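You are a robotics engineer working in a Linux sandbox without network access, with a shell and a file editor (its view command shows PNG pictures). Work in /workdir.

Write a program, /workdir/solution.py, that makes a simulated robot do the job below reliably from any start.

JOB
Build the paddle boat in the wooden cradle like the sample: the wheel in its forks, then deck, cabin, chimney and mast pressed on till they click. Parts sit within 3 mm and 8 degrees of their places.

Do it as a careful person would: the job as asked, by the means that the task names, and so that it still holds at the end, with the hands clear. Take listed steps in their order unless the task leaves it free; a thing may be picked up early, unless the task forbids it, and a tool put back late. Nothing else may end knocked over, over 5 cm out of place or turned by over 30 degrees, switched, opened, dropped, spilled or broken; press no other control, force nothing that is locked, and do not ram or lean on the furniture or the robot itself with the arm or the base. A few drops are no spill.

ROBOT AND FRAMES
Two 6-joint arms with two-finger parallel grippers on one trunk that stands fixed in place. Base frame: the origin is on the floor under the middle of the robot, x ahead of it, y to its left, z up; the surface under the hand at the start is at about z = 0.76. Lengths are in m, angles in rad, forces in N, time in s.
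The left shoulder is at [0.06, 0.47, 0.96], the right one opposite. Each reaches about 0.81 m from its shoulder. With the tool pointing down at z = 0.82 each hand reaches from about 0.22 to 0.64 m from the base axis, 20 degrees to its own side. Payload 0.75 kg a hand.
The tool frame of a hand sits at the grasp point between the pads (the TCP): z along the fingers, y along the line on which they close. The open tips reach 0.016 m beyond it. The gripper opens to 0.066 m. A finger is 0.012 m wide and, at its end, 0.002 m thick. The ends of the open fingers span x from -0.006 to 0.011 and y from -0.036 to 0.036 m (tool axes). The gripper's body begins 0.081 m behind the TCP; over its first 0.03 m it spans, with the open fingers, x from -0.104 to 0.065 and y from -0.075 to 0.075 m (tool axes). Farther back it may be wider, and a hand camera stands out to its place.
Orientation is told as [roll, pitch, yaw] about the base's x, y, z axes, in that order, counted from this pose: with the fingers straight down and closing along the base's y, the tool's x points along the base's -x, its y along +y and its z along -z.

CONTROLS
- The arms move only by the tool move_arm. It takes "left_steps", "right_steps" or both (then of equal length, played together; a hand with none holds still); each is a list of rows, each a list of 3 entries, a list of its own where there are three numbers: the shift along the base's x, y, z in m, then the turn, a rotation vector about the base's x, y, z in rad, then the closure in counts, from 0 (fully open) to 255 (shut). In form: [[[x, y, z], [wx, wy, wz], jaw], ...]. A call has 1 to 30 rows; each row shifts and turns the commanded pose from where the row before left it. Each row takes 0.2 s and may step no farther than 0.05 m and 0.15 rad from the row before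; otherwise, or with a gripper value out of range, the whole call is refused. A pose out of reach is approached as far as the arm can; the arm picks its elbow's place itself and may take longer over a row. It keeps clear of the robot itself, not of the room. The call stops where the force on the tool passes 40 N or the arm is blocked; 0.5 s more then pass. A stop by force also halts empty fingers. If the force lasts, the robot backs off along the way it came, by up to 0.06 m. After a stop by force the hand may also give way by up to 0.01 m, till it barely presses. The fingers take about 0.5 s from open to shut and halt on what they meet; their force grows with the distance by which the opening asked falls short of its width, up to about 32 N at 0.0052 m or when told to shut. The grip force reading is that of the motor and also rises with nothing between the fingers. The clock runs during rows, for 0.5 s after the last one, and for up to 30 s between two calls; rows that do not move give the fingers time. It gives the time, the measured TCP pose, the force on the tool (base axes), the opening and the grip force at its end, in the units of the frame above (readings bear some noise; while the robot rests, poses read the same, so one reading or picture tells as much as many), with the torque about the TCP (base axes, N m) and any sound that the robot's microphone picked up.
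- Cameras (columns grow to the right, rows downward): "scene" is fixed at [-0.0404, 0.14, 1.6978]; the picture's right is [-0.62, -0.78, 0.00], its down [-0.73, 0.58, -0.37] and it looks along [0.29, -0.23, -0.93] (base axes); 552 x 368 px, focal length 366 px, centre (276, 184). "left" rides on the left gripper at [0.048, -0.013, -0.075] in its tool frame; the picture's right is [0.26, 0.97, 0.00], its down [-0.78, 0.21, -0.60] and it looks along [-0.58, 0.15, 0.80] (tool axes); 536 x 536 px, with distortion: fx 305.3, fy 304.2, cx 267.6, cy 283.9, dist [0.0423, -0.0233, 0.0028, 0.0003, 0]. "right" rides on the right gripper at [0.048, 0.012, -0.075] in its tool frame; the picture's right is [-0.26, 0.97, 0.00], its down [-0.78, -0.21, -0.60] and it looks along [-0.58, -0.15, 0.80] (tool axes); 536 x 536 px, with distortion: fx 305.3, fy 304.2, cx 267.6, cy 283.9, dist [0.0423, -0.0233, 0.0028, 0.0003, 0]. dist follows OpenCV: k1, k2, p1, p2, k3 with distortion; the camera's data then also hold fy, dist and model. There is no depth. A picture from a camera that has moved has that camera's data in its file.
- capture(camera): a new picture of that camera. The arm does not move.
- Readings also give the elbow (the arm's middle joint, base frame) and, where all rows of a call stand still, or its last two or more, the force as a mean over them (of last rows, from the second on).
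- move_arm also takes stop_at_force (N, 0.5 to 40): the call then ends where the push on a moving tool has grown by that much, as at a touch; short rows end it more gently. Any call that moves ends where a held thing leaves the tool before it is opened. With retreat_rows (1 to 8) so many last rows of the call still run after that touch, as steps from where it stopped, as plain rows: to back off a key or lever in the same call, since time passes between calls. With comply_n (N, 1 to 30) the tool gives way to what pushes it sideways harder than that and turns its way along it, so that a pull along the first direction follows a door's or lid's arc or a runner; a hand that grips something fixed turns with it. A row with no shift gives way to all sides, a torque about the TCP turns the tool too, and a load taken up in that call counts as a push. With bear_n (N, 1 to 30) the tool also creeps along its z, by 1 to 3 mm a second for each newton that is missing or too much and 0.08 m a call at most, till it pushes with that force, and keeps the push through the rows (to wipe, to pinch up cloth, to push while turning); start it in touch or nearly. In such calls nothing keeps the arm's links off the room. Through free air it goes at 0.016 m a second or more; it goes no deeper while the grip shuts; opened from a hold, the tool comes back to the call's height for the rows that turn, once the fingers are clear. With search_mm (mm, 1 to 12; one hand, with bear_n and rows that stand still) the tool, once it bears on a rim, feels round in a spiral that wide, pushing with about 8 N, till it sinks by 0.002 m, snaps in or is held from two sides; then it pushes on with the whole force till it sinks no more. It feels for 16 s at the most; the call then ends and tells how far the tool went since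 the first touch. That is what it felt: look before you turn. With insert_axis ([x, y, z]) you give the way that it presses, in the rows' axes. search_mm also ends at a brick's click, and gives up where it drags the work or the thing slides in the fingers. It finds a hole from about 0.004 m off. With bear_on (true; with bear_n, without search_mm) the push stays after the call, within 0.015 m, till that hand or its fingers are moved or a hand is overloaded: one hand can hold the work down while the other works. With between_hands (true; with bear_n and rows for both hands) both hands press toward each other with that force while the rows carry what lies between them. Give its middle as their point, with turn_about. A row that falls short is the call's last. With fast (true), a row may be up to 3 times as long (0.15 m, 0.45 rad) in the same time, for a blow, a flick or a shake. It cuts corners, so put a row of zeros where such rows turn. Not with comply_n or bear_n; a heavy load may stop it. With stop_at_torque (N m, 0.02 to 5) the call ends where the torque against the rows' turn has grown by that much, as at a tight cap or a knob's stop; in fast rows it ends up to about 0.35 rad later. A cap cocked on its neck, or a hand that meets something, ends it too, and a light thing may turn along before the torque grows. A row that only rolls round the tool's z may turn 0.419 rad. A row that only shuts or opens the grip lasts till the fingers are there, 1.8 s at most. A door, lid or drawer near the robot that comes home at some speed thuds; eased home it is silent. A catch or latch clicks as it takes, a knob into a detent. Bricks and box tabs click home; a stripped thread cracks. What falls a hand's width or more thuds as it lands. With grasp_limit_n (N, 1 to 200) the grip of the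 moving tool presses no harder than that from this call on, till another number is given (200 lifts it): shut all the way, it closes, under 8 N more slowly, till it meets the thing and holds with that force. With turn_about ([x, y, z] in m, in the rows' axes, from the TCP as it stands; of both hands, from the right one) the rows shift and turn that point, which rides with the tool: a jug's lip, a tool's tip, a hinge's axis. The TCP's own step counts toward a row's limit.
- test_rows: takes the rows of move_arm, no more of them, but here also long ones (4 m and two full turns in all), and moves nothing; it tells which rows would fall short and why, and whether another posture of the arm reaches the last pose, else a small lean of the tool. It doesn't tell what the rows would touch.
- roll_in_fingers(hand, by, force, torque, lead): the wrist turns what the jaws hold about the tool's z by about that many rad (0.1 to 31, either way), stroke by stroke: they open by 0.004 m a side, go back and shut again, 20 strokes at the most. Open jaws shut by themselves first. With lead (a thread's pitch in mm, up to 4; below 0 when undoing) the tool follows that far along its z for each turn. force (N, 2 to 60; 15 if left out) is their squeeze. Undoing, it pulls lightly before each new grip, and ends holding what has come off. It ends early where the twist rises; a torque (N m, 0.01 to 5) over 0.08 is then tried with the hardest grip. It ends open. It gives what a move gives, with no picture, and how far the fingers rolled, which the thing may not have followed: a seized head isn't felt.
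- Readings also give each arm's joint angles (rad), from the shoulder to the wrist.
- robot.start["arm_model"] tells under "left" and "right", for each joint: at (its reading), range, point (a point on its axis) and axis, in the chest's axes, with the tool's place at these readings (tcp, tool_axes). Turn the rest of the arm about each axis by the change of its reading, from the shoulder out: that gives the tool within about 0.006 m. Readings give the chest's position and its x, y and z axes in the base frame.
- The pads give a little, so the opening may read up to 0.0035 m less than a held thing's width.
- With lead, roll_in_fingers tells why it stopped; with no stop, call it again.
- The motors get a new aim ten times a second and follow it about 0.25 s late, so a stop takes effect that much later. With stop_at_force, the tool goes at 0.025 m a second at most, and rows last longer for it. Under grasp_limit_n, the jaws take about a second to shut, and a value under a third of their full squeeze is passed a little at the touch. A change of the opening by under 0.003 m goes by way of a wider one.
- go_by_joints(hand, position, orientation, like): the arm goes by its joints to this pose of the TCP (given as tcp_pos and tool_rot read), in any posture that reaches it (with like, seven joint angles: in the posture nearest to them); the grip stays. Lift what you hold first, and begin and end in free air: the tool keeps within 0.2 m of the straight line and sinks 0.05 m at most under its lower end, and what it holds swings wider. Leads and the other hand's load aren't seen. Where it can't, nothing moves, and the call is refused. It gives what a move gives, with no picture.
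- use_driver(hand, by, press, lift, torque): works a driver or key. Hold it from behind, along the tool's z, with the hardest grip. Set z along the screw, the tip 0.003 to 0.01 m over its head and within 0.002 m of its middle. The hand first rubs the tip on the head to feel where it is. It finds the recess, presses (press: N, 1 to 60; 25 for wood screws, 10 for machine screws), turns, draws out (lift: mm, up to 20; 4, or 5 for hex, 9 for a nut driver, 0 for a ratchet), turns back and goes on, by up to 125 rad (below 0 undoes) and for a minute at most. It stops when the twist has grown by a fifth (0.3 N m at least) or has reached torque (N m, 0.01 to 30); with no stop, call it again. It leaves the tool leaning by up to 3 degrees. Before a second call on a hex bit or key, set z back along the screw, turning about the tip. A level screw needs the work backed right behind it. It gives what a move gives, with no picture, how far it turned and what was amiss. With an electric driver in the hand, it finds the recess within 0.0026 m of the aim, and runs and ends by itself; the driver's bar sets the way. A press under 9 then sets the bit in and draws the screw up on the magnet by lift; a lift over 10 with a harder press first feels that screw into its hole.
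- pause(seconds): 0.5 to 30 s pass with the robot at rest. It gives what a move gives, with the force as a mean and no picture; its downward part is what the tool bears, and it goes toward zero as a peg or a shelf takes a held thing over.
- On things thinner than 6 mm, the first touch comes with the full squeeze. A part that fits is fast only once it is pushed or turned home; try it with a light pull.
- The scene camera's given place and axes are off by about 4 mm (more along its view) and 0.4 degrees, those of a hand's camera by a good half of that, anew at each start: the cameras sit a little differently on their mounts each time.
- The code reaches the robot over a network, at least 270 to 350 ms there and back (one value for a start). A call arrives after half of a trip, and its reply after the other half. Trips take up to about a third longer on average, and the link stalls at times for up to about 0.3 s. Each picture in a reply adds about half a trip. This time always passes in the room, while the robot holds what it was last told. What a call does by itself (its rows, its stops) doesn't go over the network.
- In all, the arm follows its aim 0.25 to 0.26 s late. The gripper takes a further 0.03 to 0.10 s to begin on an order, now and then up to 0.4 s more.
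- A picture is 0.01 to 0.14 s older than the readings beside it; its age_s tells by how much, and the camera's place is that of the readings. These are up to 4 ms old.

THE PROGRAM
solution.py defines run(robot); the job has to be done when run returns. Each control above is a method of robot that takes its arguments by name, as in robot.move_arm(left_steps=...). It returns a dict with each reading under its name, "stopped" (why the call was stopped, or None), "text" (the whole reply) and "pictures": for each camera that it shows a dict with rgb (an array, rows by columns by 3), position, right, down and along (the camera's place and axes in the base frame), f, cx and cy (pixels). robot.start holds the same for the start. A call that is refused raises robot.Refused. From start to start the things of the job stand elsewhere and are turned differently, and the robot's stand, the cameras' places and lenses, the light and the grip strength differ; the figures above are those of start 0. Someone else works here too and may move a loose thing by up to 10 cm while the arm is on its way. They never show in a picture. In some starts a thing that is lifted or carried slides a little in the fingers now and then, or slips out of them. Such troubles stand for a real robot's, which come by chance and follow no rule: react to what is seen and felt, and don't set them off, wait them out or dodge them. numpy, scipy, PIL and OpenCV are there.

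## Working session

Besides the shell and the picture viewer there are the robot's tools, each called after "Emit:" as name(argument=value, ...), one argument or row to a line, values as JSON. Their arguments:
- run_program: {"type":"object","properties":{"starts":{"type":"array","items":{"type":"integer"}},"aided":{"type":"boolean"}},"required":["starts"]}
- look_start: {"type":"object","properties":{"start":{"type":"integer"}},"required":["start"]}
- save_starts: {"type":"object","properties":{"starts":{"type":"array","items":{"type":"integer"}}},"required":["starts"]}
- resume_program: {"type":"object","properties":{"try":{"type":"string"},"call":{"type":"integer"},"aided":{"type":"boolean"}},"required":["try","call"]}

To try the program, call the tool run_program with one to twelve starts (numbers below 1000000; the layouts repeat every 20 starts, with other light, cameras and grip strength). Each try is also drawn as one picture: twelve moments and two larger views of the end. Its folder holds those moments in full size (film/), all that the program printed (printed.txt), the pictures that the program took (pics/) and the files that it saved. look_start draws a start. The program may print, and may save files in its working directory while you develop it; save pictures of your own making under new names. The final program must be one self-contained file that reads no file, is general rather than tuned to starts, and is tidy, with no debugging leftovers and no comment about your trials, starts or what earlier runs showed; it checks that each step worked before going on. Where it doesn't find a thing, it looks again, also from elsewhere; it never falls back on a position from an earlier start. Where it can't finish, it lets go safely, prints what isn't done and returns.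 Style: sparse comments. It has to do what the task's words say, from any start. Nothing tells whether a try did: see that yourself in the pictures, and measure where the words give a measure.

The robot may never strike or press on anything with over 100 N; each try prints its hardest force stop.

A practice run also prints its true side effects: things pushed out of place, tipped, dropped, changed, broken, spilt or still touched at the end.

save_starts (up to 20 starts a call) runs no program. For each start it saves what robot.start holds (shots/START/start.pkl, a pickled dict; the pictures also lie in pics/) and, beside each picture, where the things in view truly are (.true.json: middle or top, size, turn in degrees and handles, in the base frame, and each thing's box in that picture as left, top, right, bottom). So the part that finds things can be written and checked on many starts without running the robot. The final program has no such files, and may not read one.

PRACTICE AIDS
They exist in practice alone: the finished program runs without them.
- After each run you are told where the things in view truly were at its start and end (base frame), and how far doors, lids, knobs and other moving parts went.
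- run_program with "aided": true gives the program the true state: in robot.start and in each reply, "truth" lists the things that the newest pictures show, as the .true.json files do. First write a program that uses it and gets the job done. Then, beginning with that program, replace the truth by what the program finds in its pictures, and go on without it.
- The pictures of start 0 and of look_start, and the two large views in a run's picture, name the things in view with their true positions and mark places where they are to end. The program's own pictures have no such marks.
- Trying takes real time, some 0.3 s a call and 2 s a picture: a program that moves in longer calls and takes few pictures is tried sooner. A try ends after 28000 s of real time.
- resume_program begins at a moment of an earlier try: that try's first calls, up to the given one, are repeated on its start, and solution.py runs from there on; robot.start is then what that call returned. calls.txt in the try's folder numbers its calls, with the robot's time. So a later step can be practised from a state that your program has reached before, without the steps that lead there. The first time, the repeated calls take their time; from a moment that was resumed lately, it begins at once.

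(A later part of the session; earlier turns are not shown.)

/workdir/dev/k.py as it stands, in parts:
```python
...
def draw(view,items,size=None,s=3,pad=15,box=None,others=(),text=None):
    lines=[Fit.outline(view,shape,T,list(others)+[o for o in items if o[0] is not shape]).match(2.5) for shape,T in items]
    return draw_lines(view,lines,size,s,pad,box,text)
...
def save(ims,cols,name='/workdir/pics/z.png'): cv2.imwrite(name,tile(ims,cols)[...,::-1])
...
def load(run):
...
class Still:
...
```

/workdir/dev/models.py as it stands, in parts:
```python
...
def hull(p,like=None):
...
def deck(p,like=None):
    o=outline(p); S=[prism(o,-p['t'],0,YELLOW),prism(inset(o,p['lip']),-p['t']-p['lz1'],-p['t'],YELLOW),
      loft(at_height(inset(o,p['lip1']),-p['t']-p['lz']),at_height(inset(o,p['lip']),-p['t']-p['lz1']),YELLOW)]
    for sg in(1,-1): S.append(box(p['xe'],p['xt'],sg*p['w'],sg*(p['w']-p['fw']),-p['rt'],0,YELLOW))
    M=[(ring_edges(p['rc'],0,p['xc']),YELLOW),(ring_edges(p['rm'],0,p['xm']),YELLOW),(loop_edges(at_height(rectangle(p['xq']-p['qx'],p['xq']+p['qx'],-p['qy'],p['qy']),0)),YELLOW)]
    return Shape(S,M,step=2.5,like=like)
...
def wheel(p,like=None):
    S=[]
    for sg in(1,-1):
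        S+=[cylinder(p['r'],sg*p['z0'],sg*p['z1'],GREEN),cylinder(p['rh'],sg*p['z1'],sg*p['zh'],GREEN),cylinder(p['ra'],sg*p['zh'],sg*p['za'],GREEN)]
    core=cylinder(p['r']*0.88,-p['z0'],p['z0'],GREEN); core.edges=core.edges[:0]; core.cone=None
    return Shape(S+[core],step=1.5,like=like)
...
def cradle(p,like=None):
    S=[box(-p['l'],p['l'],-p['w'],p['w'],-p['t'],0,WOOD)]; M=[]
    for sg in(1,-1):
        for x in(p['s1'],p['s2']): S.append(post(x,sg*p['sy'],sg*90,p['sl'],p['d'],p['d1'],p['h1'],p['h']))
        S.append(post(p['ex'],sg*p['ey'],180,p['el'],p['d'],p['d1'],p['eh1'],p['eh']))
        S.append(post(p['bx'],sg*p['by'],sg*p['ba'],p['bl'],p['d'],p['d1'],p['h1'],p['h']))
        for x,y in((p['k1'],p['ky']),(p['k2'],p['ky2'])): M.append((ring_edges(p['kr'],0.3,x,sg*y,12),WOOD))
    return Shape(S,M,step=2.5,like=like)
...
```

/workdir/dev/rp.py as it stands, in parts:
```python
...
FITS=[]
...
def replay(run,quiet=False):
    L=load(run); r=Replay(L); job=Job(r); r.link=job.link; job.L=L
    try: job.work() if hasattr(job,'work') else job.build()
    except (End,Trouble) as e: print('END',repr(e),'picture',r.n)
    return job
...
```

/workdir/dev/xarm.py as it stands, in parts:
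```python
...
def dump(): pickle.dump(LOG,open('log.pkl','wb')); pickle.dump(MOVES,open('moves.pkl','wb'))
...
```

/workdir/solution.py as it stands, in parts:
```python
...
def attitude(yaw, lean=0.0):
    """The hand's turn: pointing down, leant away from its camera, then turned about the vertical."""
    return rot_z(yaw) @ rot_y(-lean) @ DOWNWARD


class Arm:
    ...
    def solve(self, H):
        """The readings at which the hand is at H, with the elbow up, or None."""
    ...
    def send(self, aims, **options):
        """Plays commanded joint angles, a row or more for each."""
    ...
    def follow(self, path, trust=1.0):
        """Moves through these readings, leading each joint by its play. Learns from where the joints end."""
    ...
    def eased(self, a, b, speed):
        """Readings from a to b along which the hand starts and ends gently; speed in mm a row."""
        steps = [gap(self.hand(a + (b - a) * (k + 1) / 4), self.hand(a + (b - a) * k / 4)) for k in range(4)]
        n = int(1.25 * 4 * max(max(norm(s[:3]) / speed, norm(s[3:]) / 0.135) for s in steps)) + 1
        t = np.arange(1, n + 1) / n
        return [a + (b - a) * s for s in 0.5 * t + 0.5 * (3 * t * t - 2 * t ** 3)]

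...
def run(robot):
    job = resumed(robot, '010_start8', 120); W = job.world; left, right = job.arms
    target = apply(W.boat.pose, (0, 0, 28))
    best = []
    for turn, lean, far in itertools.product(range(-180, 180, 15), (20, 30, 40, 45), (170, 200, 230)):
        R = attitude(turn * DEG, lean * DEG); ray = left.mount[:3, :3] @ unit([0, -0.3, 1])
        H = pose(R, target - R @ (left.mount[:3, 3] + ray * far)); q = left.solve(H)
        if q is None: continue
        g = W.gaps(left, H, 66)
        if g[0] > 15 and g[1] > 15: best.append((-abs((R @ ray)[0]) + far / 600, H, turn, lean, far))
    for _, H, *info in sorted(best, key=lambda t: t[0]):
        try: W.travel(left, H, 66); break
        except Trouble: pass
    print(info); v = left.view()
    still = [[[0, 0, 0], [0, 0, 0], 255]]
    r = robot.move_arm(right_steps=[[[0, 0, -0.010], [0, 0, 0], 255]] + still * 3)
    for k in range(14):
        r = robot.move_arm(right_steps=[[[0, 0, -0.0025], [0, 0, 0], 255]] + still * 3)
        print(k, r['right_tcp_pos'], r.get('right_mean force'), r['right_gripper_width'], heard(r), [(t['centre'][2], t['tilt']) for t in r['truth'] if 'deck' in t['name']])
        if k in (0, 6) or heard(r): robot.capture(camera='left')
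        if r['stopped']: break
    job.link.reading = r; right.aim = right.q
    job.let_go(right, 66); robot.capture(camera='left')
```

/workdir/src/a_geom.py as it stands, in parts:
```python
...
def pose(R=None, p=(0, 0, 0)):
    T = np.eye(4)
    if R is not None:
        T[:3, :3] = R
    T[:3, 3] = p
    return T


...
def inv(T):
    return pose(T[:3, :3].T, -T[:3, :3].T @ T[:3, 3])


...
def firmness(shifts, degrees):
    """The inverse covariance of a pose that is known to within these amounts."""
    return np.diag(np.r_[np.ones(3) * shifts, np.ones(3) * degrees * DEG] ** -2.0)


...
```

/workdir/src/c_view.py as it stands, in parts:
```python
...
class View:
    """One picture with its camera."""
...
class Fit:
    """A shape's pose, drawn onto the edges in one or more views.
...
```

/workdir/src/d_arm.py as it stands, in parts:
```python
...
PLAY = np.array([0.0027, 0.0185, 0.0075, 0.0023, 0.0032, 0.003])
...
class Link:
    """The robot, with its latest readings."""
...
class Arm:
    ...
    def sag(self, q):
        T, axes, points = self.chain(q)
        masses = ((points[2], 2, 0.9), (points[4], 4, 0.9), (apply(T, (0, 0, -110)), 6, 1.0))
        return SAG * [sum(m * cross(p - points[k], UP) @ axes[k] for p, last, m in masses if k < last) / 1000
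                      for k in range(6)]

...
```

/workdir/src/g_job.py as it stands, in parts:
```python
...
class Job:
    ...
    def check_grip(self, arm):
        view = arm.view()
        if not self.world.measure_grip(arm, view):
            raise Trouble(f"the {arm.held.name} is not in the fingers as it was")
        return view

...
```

View /workdir/pics/z.png

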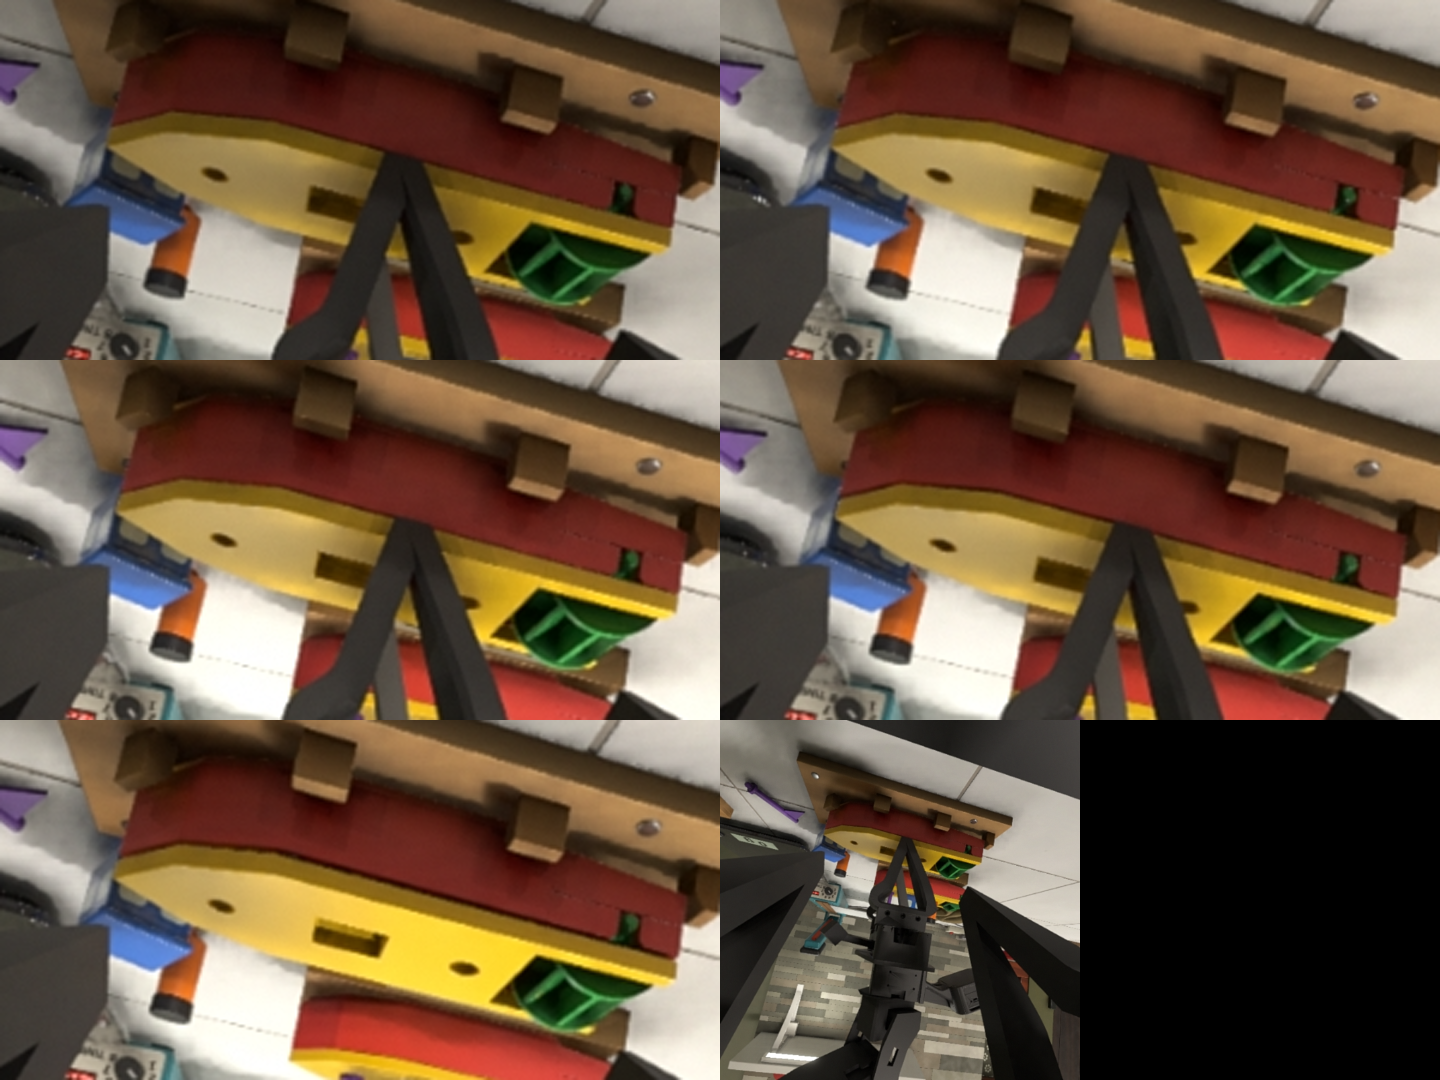

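```bash
cd /workdir/dev; cat > t7.py <<'E'
from rp import *
job=replay('010_start8'); W=job.world; left,right=job.arms
for f in FITS:
    if f.caller=='measure_grip' and f.shape is W.deck.shape:
        v=f.views[0]; print('grip',v.n,(inv(f.pose)@v.pose@inv(right.mount))[:3,3],f.share)
fs=sorted(glob.glob('../runs/013_start8/pics/*left.png'))[-5:]; ims=[]
for fn in fs:
    p=json.load(open(fn[:-3]+'json')); p['rgb']=np.ascontiguousarray(cv2.imread(fn)[...,::-1]); v=View(p)
    c=Fit([v],W.cradle.shape,W.cradle.pose,firmness(20,4),(30,22,15,10,7,5,3,2),[(W.hull.shape,W.cradle.pose),(W.deck.shape,W.cradle.pose@W.deck.home)])
    v.pose=W.cradle.pose@inv(c.pose)@v.pose; C=W.cradle.pose
    h=Fit([v],W.hull.shape,C,firmness((1,1,1),0.3),(4,3,2),[(W.cradle.shape,C),(W.deck.shape,C@W.deck.home),(W.wheel.shape,C@W.wheel.home)])
    d=Fit([v],W.deck.shape,h.pose@W.deck.home,firmness((.2,.2,2),0.5),(4,3,2),[(W.hull.shape,C),(W.wheel.shape,C@W.wheel.home)])
    print(c.share,'hull',(inv(C)@h.pose)[:3,3],h.share,'deck',(inv(C@W.deck.home)@d.pose)[:3,3],d.share)
    tips=np.array([[x,-26.6-1.8,z] for x in(-5,5) for z in (27.8,)])
    im=draw(v,[(W.hull.shape,h.pose),(W.deck.shape,d.pose)],s=7,box=(230,150,330,215))
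    ims.append(im)
save([ims[1],ims[4]],2)
E
python t7.py | tail -11
```

```text
deck right right True 0.1
  look 8.3 0
  look 1.3 0
deck down [1.07 0.79 2.78] 0
deck 4 [0.86 0.4  1.95] [-4.4, -9.3, 1.3] 0
deck 8 [0.86 0.4  1.95] [2.6, 4.9, 6.3] 0
deck 12 [0.66 0.04 1.97] [-5.6, -10.7, 8.6] 0
deck 16 [0.66 0.03 1.99] [-7.4, -11.3, 11.1] 0
deck 20 [ 0.46 -0.33  1.98] [2.5, 4.6, 16.6] 0
deck 25 [0.74 0.17 2.55] [2.9, 4.6, 17.6] 0
deck 30 [0.66 0.03 1.99] [-3.4, -6.4, 18.6] 0Traceback (most recent call last):
  File "/workdir/dev/t7.py", line 2, in <module>
    job=replay('010_start8'); W=job.world; left,right=job.arms
  File "/workdir/dev/rp.py", line 31, in replay
    try: job.work() if hasattr(job,'work') else job.build()
                                                ~~~~~~~~~^^
  File "/workdir/src/g_job.py", line 260, in build
    self.carry_out(part, Planner(world, part).plan())
    ~~~~~~~~~~~~~~^^^^^^^^^^^^^^^^^^^^^^^^^^^^^^^^^^^
  File "/workdir/src/g_job.py", line 245, in carry_out
    self.check_fit(plan.end.arm, part)
    ~~~~~~~~~~~~~~^^^^^^^^^^^^^^^^^^^^
  File "/workdir/src/g_job.py", line 233, in check_fit
    fit = Fit([view], part.shape, base @ part.home, firmness(2, 3), (8, 5, 3, 2), world.in_front(part))
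                                  ~~~~~^~~~~~~~~~~
ValueError: matmul: Input operand 0 does not have enough dimensions (has 0, gufunc core with signature (n?,k),(k,m?)->(n?,m?) requires 1)
```

View /workdir/pics/z.png

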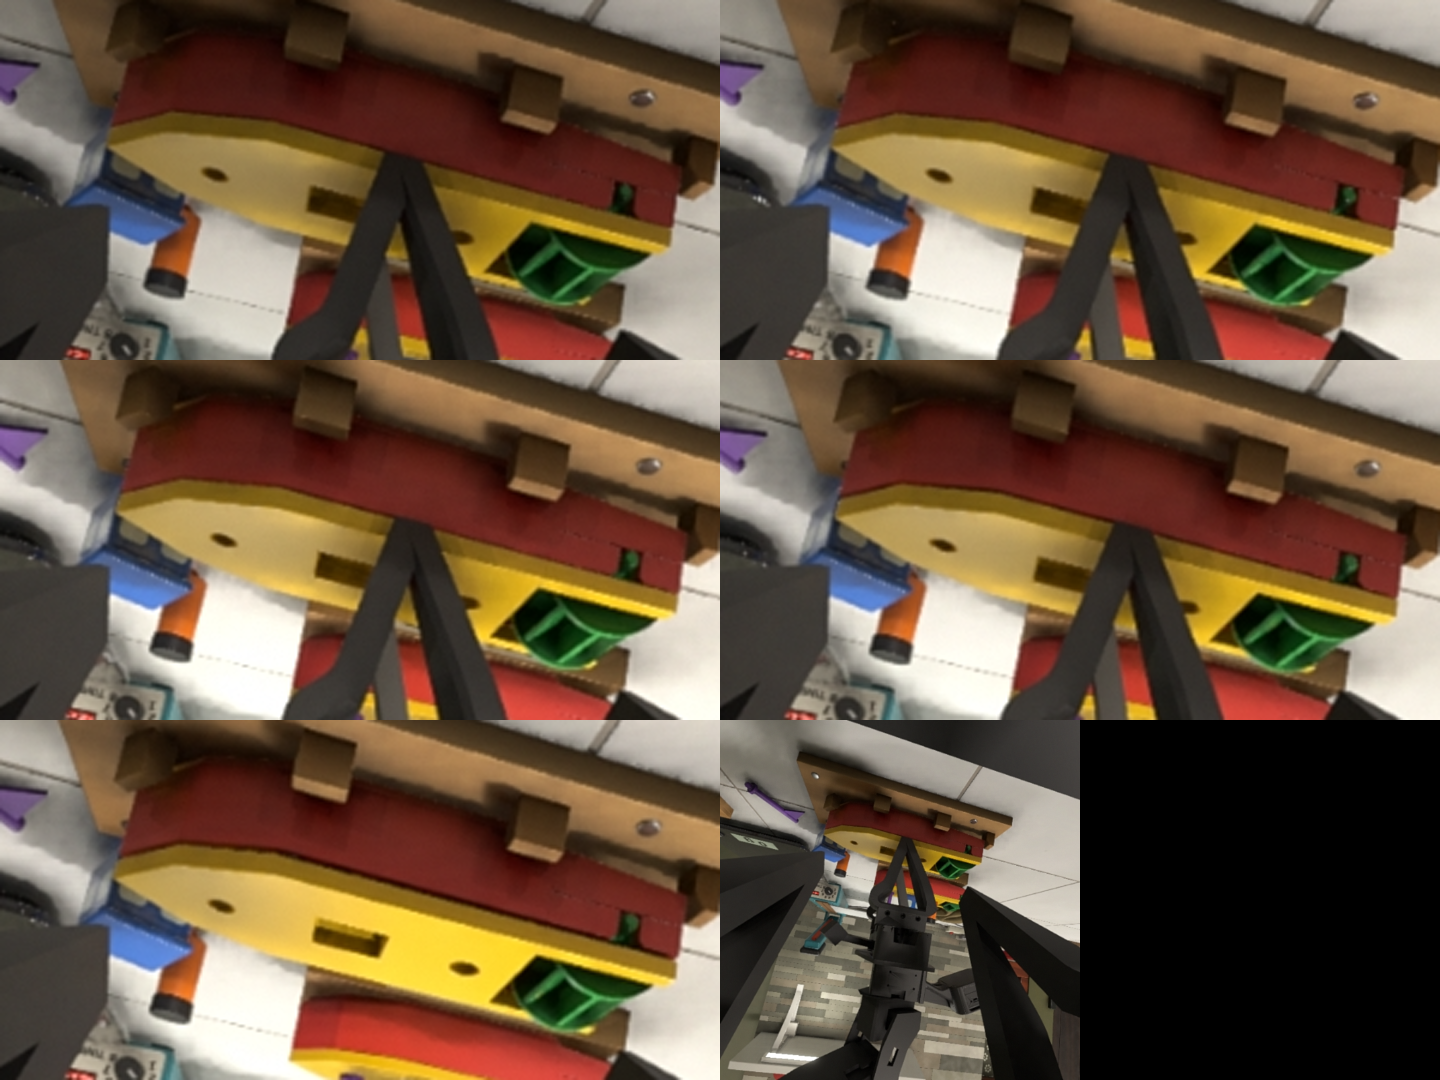

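```bash
cd /workdir/dev; echo "if os.path.exists('/workdir/pics/z.png'): os.remove('/workdir/pics/z.png')" >> k.py; sed -i 's/except (End,Trouble) as e: print/except (End,Exception) as e: print/' rp.py; python t7.py | tail -9
```

```text
grip 36 [-0.03  0.02 -6.54] 0.8641975308641975
grip 37 [-0.08 -0.05 -6.2 ] 0.9691358024691358
grip 38 [-0.08  0.03 -6.4 ] 0.9444444444444444
grip 39 [-0.07  0.04 -6.48] 0.9631901840490797
0.9530201342281879 hull [-1.29  1.15  0.44] 0.6962025316455697 deck [-1.26  1.24  0.42] 0.8264462809917356
0.9533333333333334 hull [-1.32  1.34  0.27] 0.620253164556962 deck [-1.32  1.44  0.11] 0.8235294117647058
0.9666666666666667 hull [-1.24  1.35  0.19] 0.569620253164557 deck [-1.31  1.4   0.06] 0.8333333333333334
0.9536423841059603 hull [-1.27  1.22 -0.66] 0.6883116883116883 deck [-1.43  1.2   0.78] 0.7950819672131147
0.9605263157894737 hull [-1.18  1.18 -0.46] 0.5974025974025974 deck [-1.12  1.21  1.55] 0.926829268292683
```

View /workdir/pics/z.png

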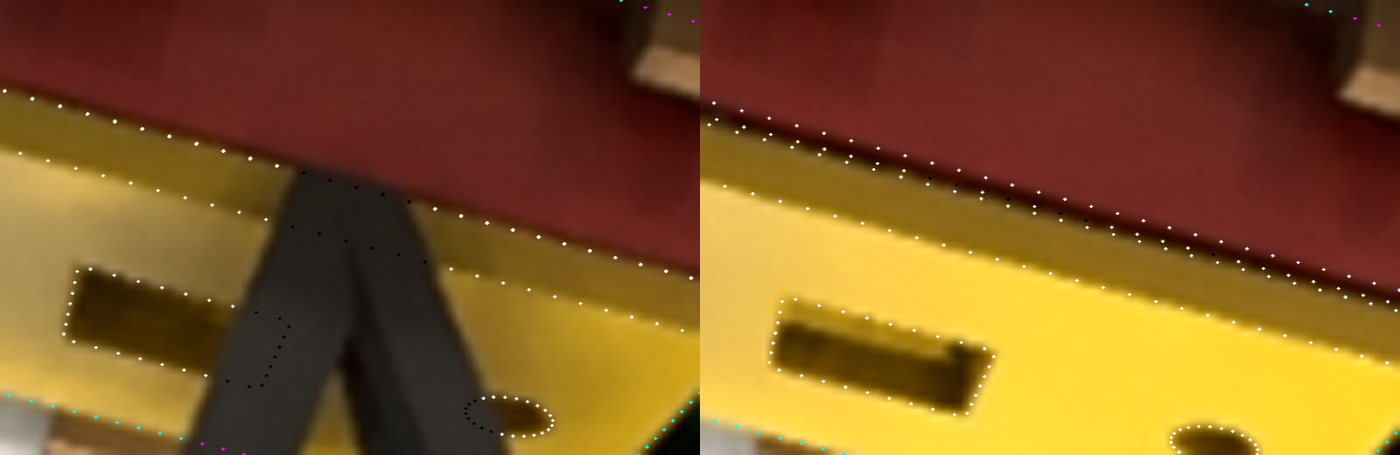

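```bash
cd /workdir/dev; cat > m3.py <<'E'
from k import *
L=load(sys.argv[1]); link=Link(Still(L)); A={s:Arm(link,s) for s in('left','right')}
for n in L['notes']:
    if n['kind']!='send': continue
    a=A[n['side']]; aims=np.array(n['aims']); 
    if np.abs(n['q']-n['q0']).max()>0.07 or len(aims)>9: continue
    d=aims[-1]-aims[max(len(aims)-4,0)]; way=np.sign(np.where(np.abs(d)>0.002,d,0))
    f=lambda x:' '.join(f'{1000*v:4.0f}' for v in x)
    print(n['at'],n['side'][0],len(aims),'moved',f(n['q']-n['q0']),'| aim last',f(d),'| over',f(np.where(way!=0,way*(n['q']+a.sag(n['q'])+PLAY*way-aims[-1]),np.nan)).replace(' nan','   .'))
E
python m3.py 010_start8
```

```text
50 l 6 moved    4    0    0    0  -18   12 | aim last    0   -0   -0    6  -12    7 | over    .    .    .   -5   -2   11
51 l 6 moved    2    0    0   -5   -1   -2 | aim last    0   -0   -0   -6   -6    0 | over    .    .    .   -0   -1    .
52 l 6 moved    1   22    0    3   -5   -5 | aim last    0   15    0    0    0    0 | over    .    0    .    .    .    .
53 l 5 moved    0    2   -2    0    0    2 | aim last    0    0    0    0    0    0 | over    .    .    .    .    .    .
60 l 6 moved    0    0    2    3  -26    1 | aim last    0   -0   -0    6  -12    0 | over    .    .    .   -3    6    .
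61 l 6 moved    0    0    2    2   -5    2 | aim last    0    0    0    6    6   -7 | over    .    .    .   -1   -9   -4
62 l 6 moved    0    0    3    4    3   -5 | aim last    0    0    0    6    6   -7 | over    .    .    .    3   -3    1
64 l 7 moved    2   44    2   -7  -10    5 | aim last    0   12    0   -0  -10    0 | over    .   -3    .    .   -5    .
65 l 2 moved    0    0    0    0    2    2 | aim last    0    0    0    0    0    0 | over    .    .    .    .    .    .
66 l 5 moved    0   -2    8    0    0    0 | aim last    0    0    0    0    0    0 | over    .    .    .    .    .    .
76 l 6 moved    0    0    0    9  -10  -14 | aim last    0   -0   -0    6  -10   -7 | over    .    .    .    6   -6    5
77 l 6 moved    0    0   -2   -7   -9    3 | aim last    0   -0   -0   -6   -6    7 | over    .    .    .    1    3   -2
78 l 6 moved    0    0    0    2    4    2 | aim last    0    0    0    6    6    7 | over    .    .    .    1   -2   -0
79 l 6 moved    0   21    0    0    0    0 | aim last    0   15    0   -0    0    0 | over    .    1    .    .    .    .
80 l 5 moved    0    0   -2    0    0    0 | aim last    0    0    0    0    0    0 | over    .    .    .    .    .    .
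85 l 6 moved    0    0    2   -5  -12    4 | aim last    0   -0   -0    6   -7   -7 | over    .    .    .   -8   -0   -7
86 l 6 moved    0    0    2   11   -6   -9 | aim last    0   -0   -0    6   -6   -7 | over    .    .    .    3    3    2
88 l 6 moved    0   -1    5    0   -1    2 | aim last    0    0    0   -6    6    7 | over    .    .    .   -5   -4   -4
89 l 6 moved    0    0    2   -6    0    5 | aim last    0   -0   -0   -6   -6    7 | over    .    .    .    1   -3    1
90 l 6 moved    0    0    2    6   -2    0 | aim last    0   -0   -0    6   -6    0 | over    .    .    .    5   -3    .
91 l 6 moved    0    0    1   -6   -5    0 | aim last    0   -0   -0   -6   -6    0 | over    .    .    .    1   -1    .
93 l 7 moved    0   36    4    0  -26   -7 | aim last    0   18    0   -0  -13    1 | over    .   -8    .    .    6    .
94 l 2 moved    0    0    0    0    0    0 | aim last    0    0    0    0    0    0 | over    .    .    .    .    .    .
95 l 5 moved    0    0    0    0    0    0 | aim last    0    0    0    0    0    0 | over    .    .    .    .    .    .
106 r 6 moved    0    4   -4    2  -14   -3 | aim last    0   -0   -0    6  -15   -7 | over    .    .    .   -1  -10   -1
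107 r 6 moved    0   30   -3    4   -2    3 | aim last    0   15    0    0    0    0 | over    .    6    .    .    .    .
108 r 5 moved    1    0    0    0    0    0 | aim last    0    0    0    0    0    0 | over    .    .    .    .    .    .
115 r 6 moved    0    3   -7    0  -21    4 | aim last    0   -0   -0    6  -14    7 | over    .    .    .   -1   -2    2
116 r 6 moved    0    0    1    6    3   -4 | aim last    0    0    0    6    6   -7 | over    .    .    .    5   -2    2
117 r 6 moved    0    0   -8   -7    7    2 | aim last    0   -0   -0   -6    0    7 | over    .    .    .    2    .   -0
119 r 7 moved    0   42   -6    0   -2    0 | aim last    0    8    0   -0   -6    1 | over    .   -5    .    .   -6    .
120 r 3 moved    0    2   -1    0    2    0 | aim last    0    0    0    0    0    0 | over    .    .    .    .    .    .
121 r 3 moved    0    0    0    0    0    0 | aim last    0    0    0    0    0    0 | over    .    .    .    .    .    .
122 r 3 moved    0    0    0    0    2    0 | aim last    0    0    0    0    0    0 | over    .    .    .    .    .    .
123 r 3 moved    0    1   -2    0    2    0 | aim last    0    0    0    0    0    0 | over    .    .    .    .    .    .
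124 r 3 moved    0   -1    2    0    0    0 | aim last    0    0    0    0    0    0 | over    .    .    .    .    .    .
125 r 3 moved    0    0   -2    0    0    0 | aim last    0    0    0    0    0    0 | over    .    .    .    .    .    .
126 r 3 moved    0    1    0    0    0    0 | aim last    0    0    0    0    0    0 | over    .    .    .    .    .    .
127 r 2 moved    0    2   -9    0    7    0 | aim last    0    0    0    0    0    0 | over    .    .    .    .    .    .
128 r 5 moved    0    0   -2    0    1    0 | aim last    0    0    0    0    0    0 | over    .    .    .    .    .    .
```

```bash
cd /workdir; cat > /tmp/x6.py <<'E'
def run(robot):
    link = Link(robot); arm = Arm(link, 'left'); rng = np.random.default_rng(1)
    q0 = arm.solve(pose(attitude(-0.6), (350, 100, 930)))
    arm.follow(arm.eased(arm.q, q0, 30)); out = []
    for rep in range(9):
        for A, rows in itertools.product((0.006, 0.012, 0.025, 0.05), (1, 2, 4)):
            goal = q0 + rng.uniform(-0.005, 0.005, 6); way = np.array([1, 1, 1, 1, 1, 1]) * rng.choice([-1, 1]); way[1:3] = 1
            start = goal - way * A + arm.sag(goal) - way * PLAY; end = goal + arm.sag(goal) + way * PLAY
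            mid = start + 2 * way * PLAY * 0.8
            arm.send([start, start, mid] + [mid + (end - mid) * (k + 1) / rows for k in range(rows)] + [end])
            q1 = arm.q
            out.append((A, rows, way, goal, q1))
    import pickle; pickle.dump(out, open('x6.pkl', 'wb'))
E
cat src/*.py /tmp/x6.py > solution.py
```

```text
(no output)
```

Emit:
run_program(
  starts=[8],
)

```text
start 8: the program ran to its end; ended at 242 s after 109 calls; force stops 0; side effects: none; picture: runs/014_start8/film.png
truly, at the start (base frame, m): red hull middle [0.462, 0.225, 0.774], turned -179.0 degrees; green paddle wheel middle [0.377, 0.148, 0.779], turned -85.0 degrees; yellow deck middle [0.259, -0.205, 0.766], turned -93.0 degrees; blue cabin middle [0.403, -0.074, 0.778], turned 151.0 degrees; orange chimney middle [0.46, -0.062, 0.782], turned 66.0 degrees; purple mast middle [0.36, -0.127, 0.764], turned 119.0 degrees; glued sample boat middle [0.452, 0.076, 0.817], turned -90.0 degrees; marker pen middle [0.505, 0.1, 0.769], turned -78.0 degrees; kitchen scale tare button middle [0.469, -0.255, 0.779], slid to -0.0 (shut 0.0, open 0.002); olive towel middle [0.645, 0.199, 0.781]; kitchen scale middle [0.555, -0.2, 0.769], turned -90.0 degrees; power bank middle [0.734, 0.229, 0.768], turned -90.0 degrees; sealer timer middle [0.677, -0.117, 0.79], turned to -51.4 degrees (shut -120.0, open 120.0)
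truly, at the end (base frame, m): red hull middle [0.462, 0.225, 0.774], turned -179.0 degrees; green paddle wheel middle [0.377, 0.148, 0.779], turned -85.0 degrees; yellow deck middle [0.259, -0.205, 0.766], turned -93.0 degrees; blue cabin middle [0.403, -0.074, 0.778], turned 151.0 degrees; orange chimney middle [0.46, -0.062, 0.782], turned 66.0 degrees; purple mast middle [0.36, -0.127, 0.764], turned 119.0 degrees; glued sample boat middle [0.452, 0.076, 0.817], turned -90.0 degrees; marker pen middle [0.505, 0.1, 0.769], turned -78.0 degrees; kitchen scale tare button middle [0.469, -0.255, 0.779], slid to -0.0 (shut 0.0, open 0.002); olive towel middle [0.645, 0.199, 0.781]; kitchen scale middle [0.555, -0.2, 0.769], turned -90.0 degrees; sealer timer middle [0.677, -0.117, 0.79], turned to -51.4 degrees (shut -120.0, open 120.0); power bank middle [0.734, 0.229, 0.768], turned -90.0 degrees
truly, parts that move: kitchen scale tare button slides from 0 (shut) to 2 (open) mm: -0 at the start, -0 to -0 on the way, -0 at the end; sealer timer turns from -120 (shut) to 120 (open) degrees: -51.4 at the start, -51.4 to -51.4 on the way, -51.4 at the end
```

```bash
cd /workdir; python - <<'E'
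import pickle,glob,numpy as np
np.set_printoptions(precision=1,suppress=True,linewidth=200)
D=pickle.load(open(sorted(glob.glob('runs/*/x6.pkl'))[-1],'rb'))
E=np.array([1000*(q-g) for A,r,w,g,q in D]); Wy=np.array([d[2] for d in D])
bias=np.array([(E[Wy[:,0]>0].mean(0)+E[Wy[:,0]<0].mean(0))/2])[0]; bias[1:3]=0; print('bias',bias)
for key in sorted({d[:2] for d in D}):
    m=np.array([d[:2]==key for d in D]); e=(E[m]-bias)*Wy[m]; print(key,'over',e.mean(0),'sd',e.std(0))
E
```

```text
bias [ 2.2  0.   0.   2.3 -3.8 -4. ]
(0.006, 1) over [-0.5 -1.6  6.5  1.2  0.9 -1.7] sd [0.9 2.2 3.1 2.3 2.3 1.5]
(0.006, 2) over [-0.4 -2.5  5.6  0.5  1.4 -2. ] sd [1.4 2.4 2.6 1.7 2.2 3.1]
(0.006, 4) over [ 1.2 -2.8  7.1  0.3  1.3  1.1] sd [1.3 1.7 2.5 1.9 2.1 2.4]
(0.012, 1) over [ 0.9 -2.6  5.2 -0.8 -0.4  0.7] sd [1.  2.  3.3 1.7 2.9 2.5]
(0.012, 2) over [-0.3 -3.7  6.   0.8 -0.7 -2.3] sd [1.3 1.8 2.6 1.4 2.7 2.8]
(0.012, 4) over [-0.1 -4.1  7.4  1.   0.9 -0.7] sd [1.3 1.8 2.2 1.2 2.5 3.2]
(0.025, 1) over [ 0.1 -3.1  5.4 -0.7 -0.7  0.8] sd [1.9 2.  3.3 1.7 1.6 3. ]
(0.025, 2) over [-0.9 -1.8  3.1  0.5 -1.1 -0.5] sd [1.3 1.6 2.1 1.6 2.4 1.9]
(0.025, 4) over [-0.9 -3.1  4.8  0.9 -0.1 -2. ] sd [1.6 2.1 4.2 1.8 3.3 2.5]
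(0.05, 1) over [-0.1 -2.6  4.9  0.5 -1.3  0.1] sd [1.9 1.9 3.1 2.1 2.4 3.3]
(0.05, 2) over [-0.1 -4.1  6.2  0.2  1.4 -1.3] sd [1.4 2.4 4.7 1.7 3.7 2.5]
(0.05, 4) over [ 0.4 -2.2  3.5 -0.4 -2.  -0.2] sd [1.9 2.2 4.3 2.  3.5 1.7]
```

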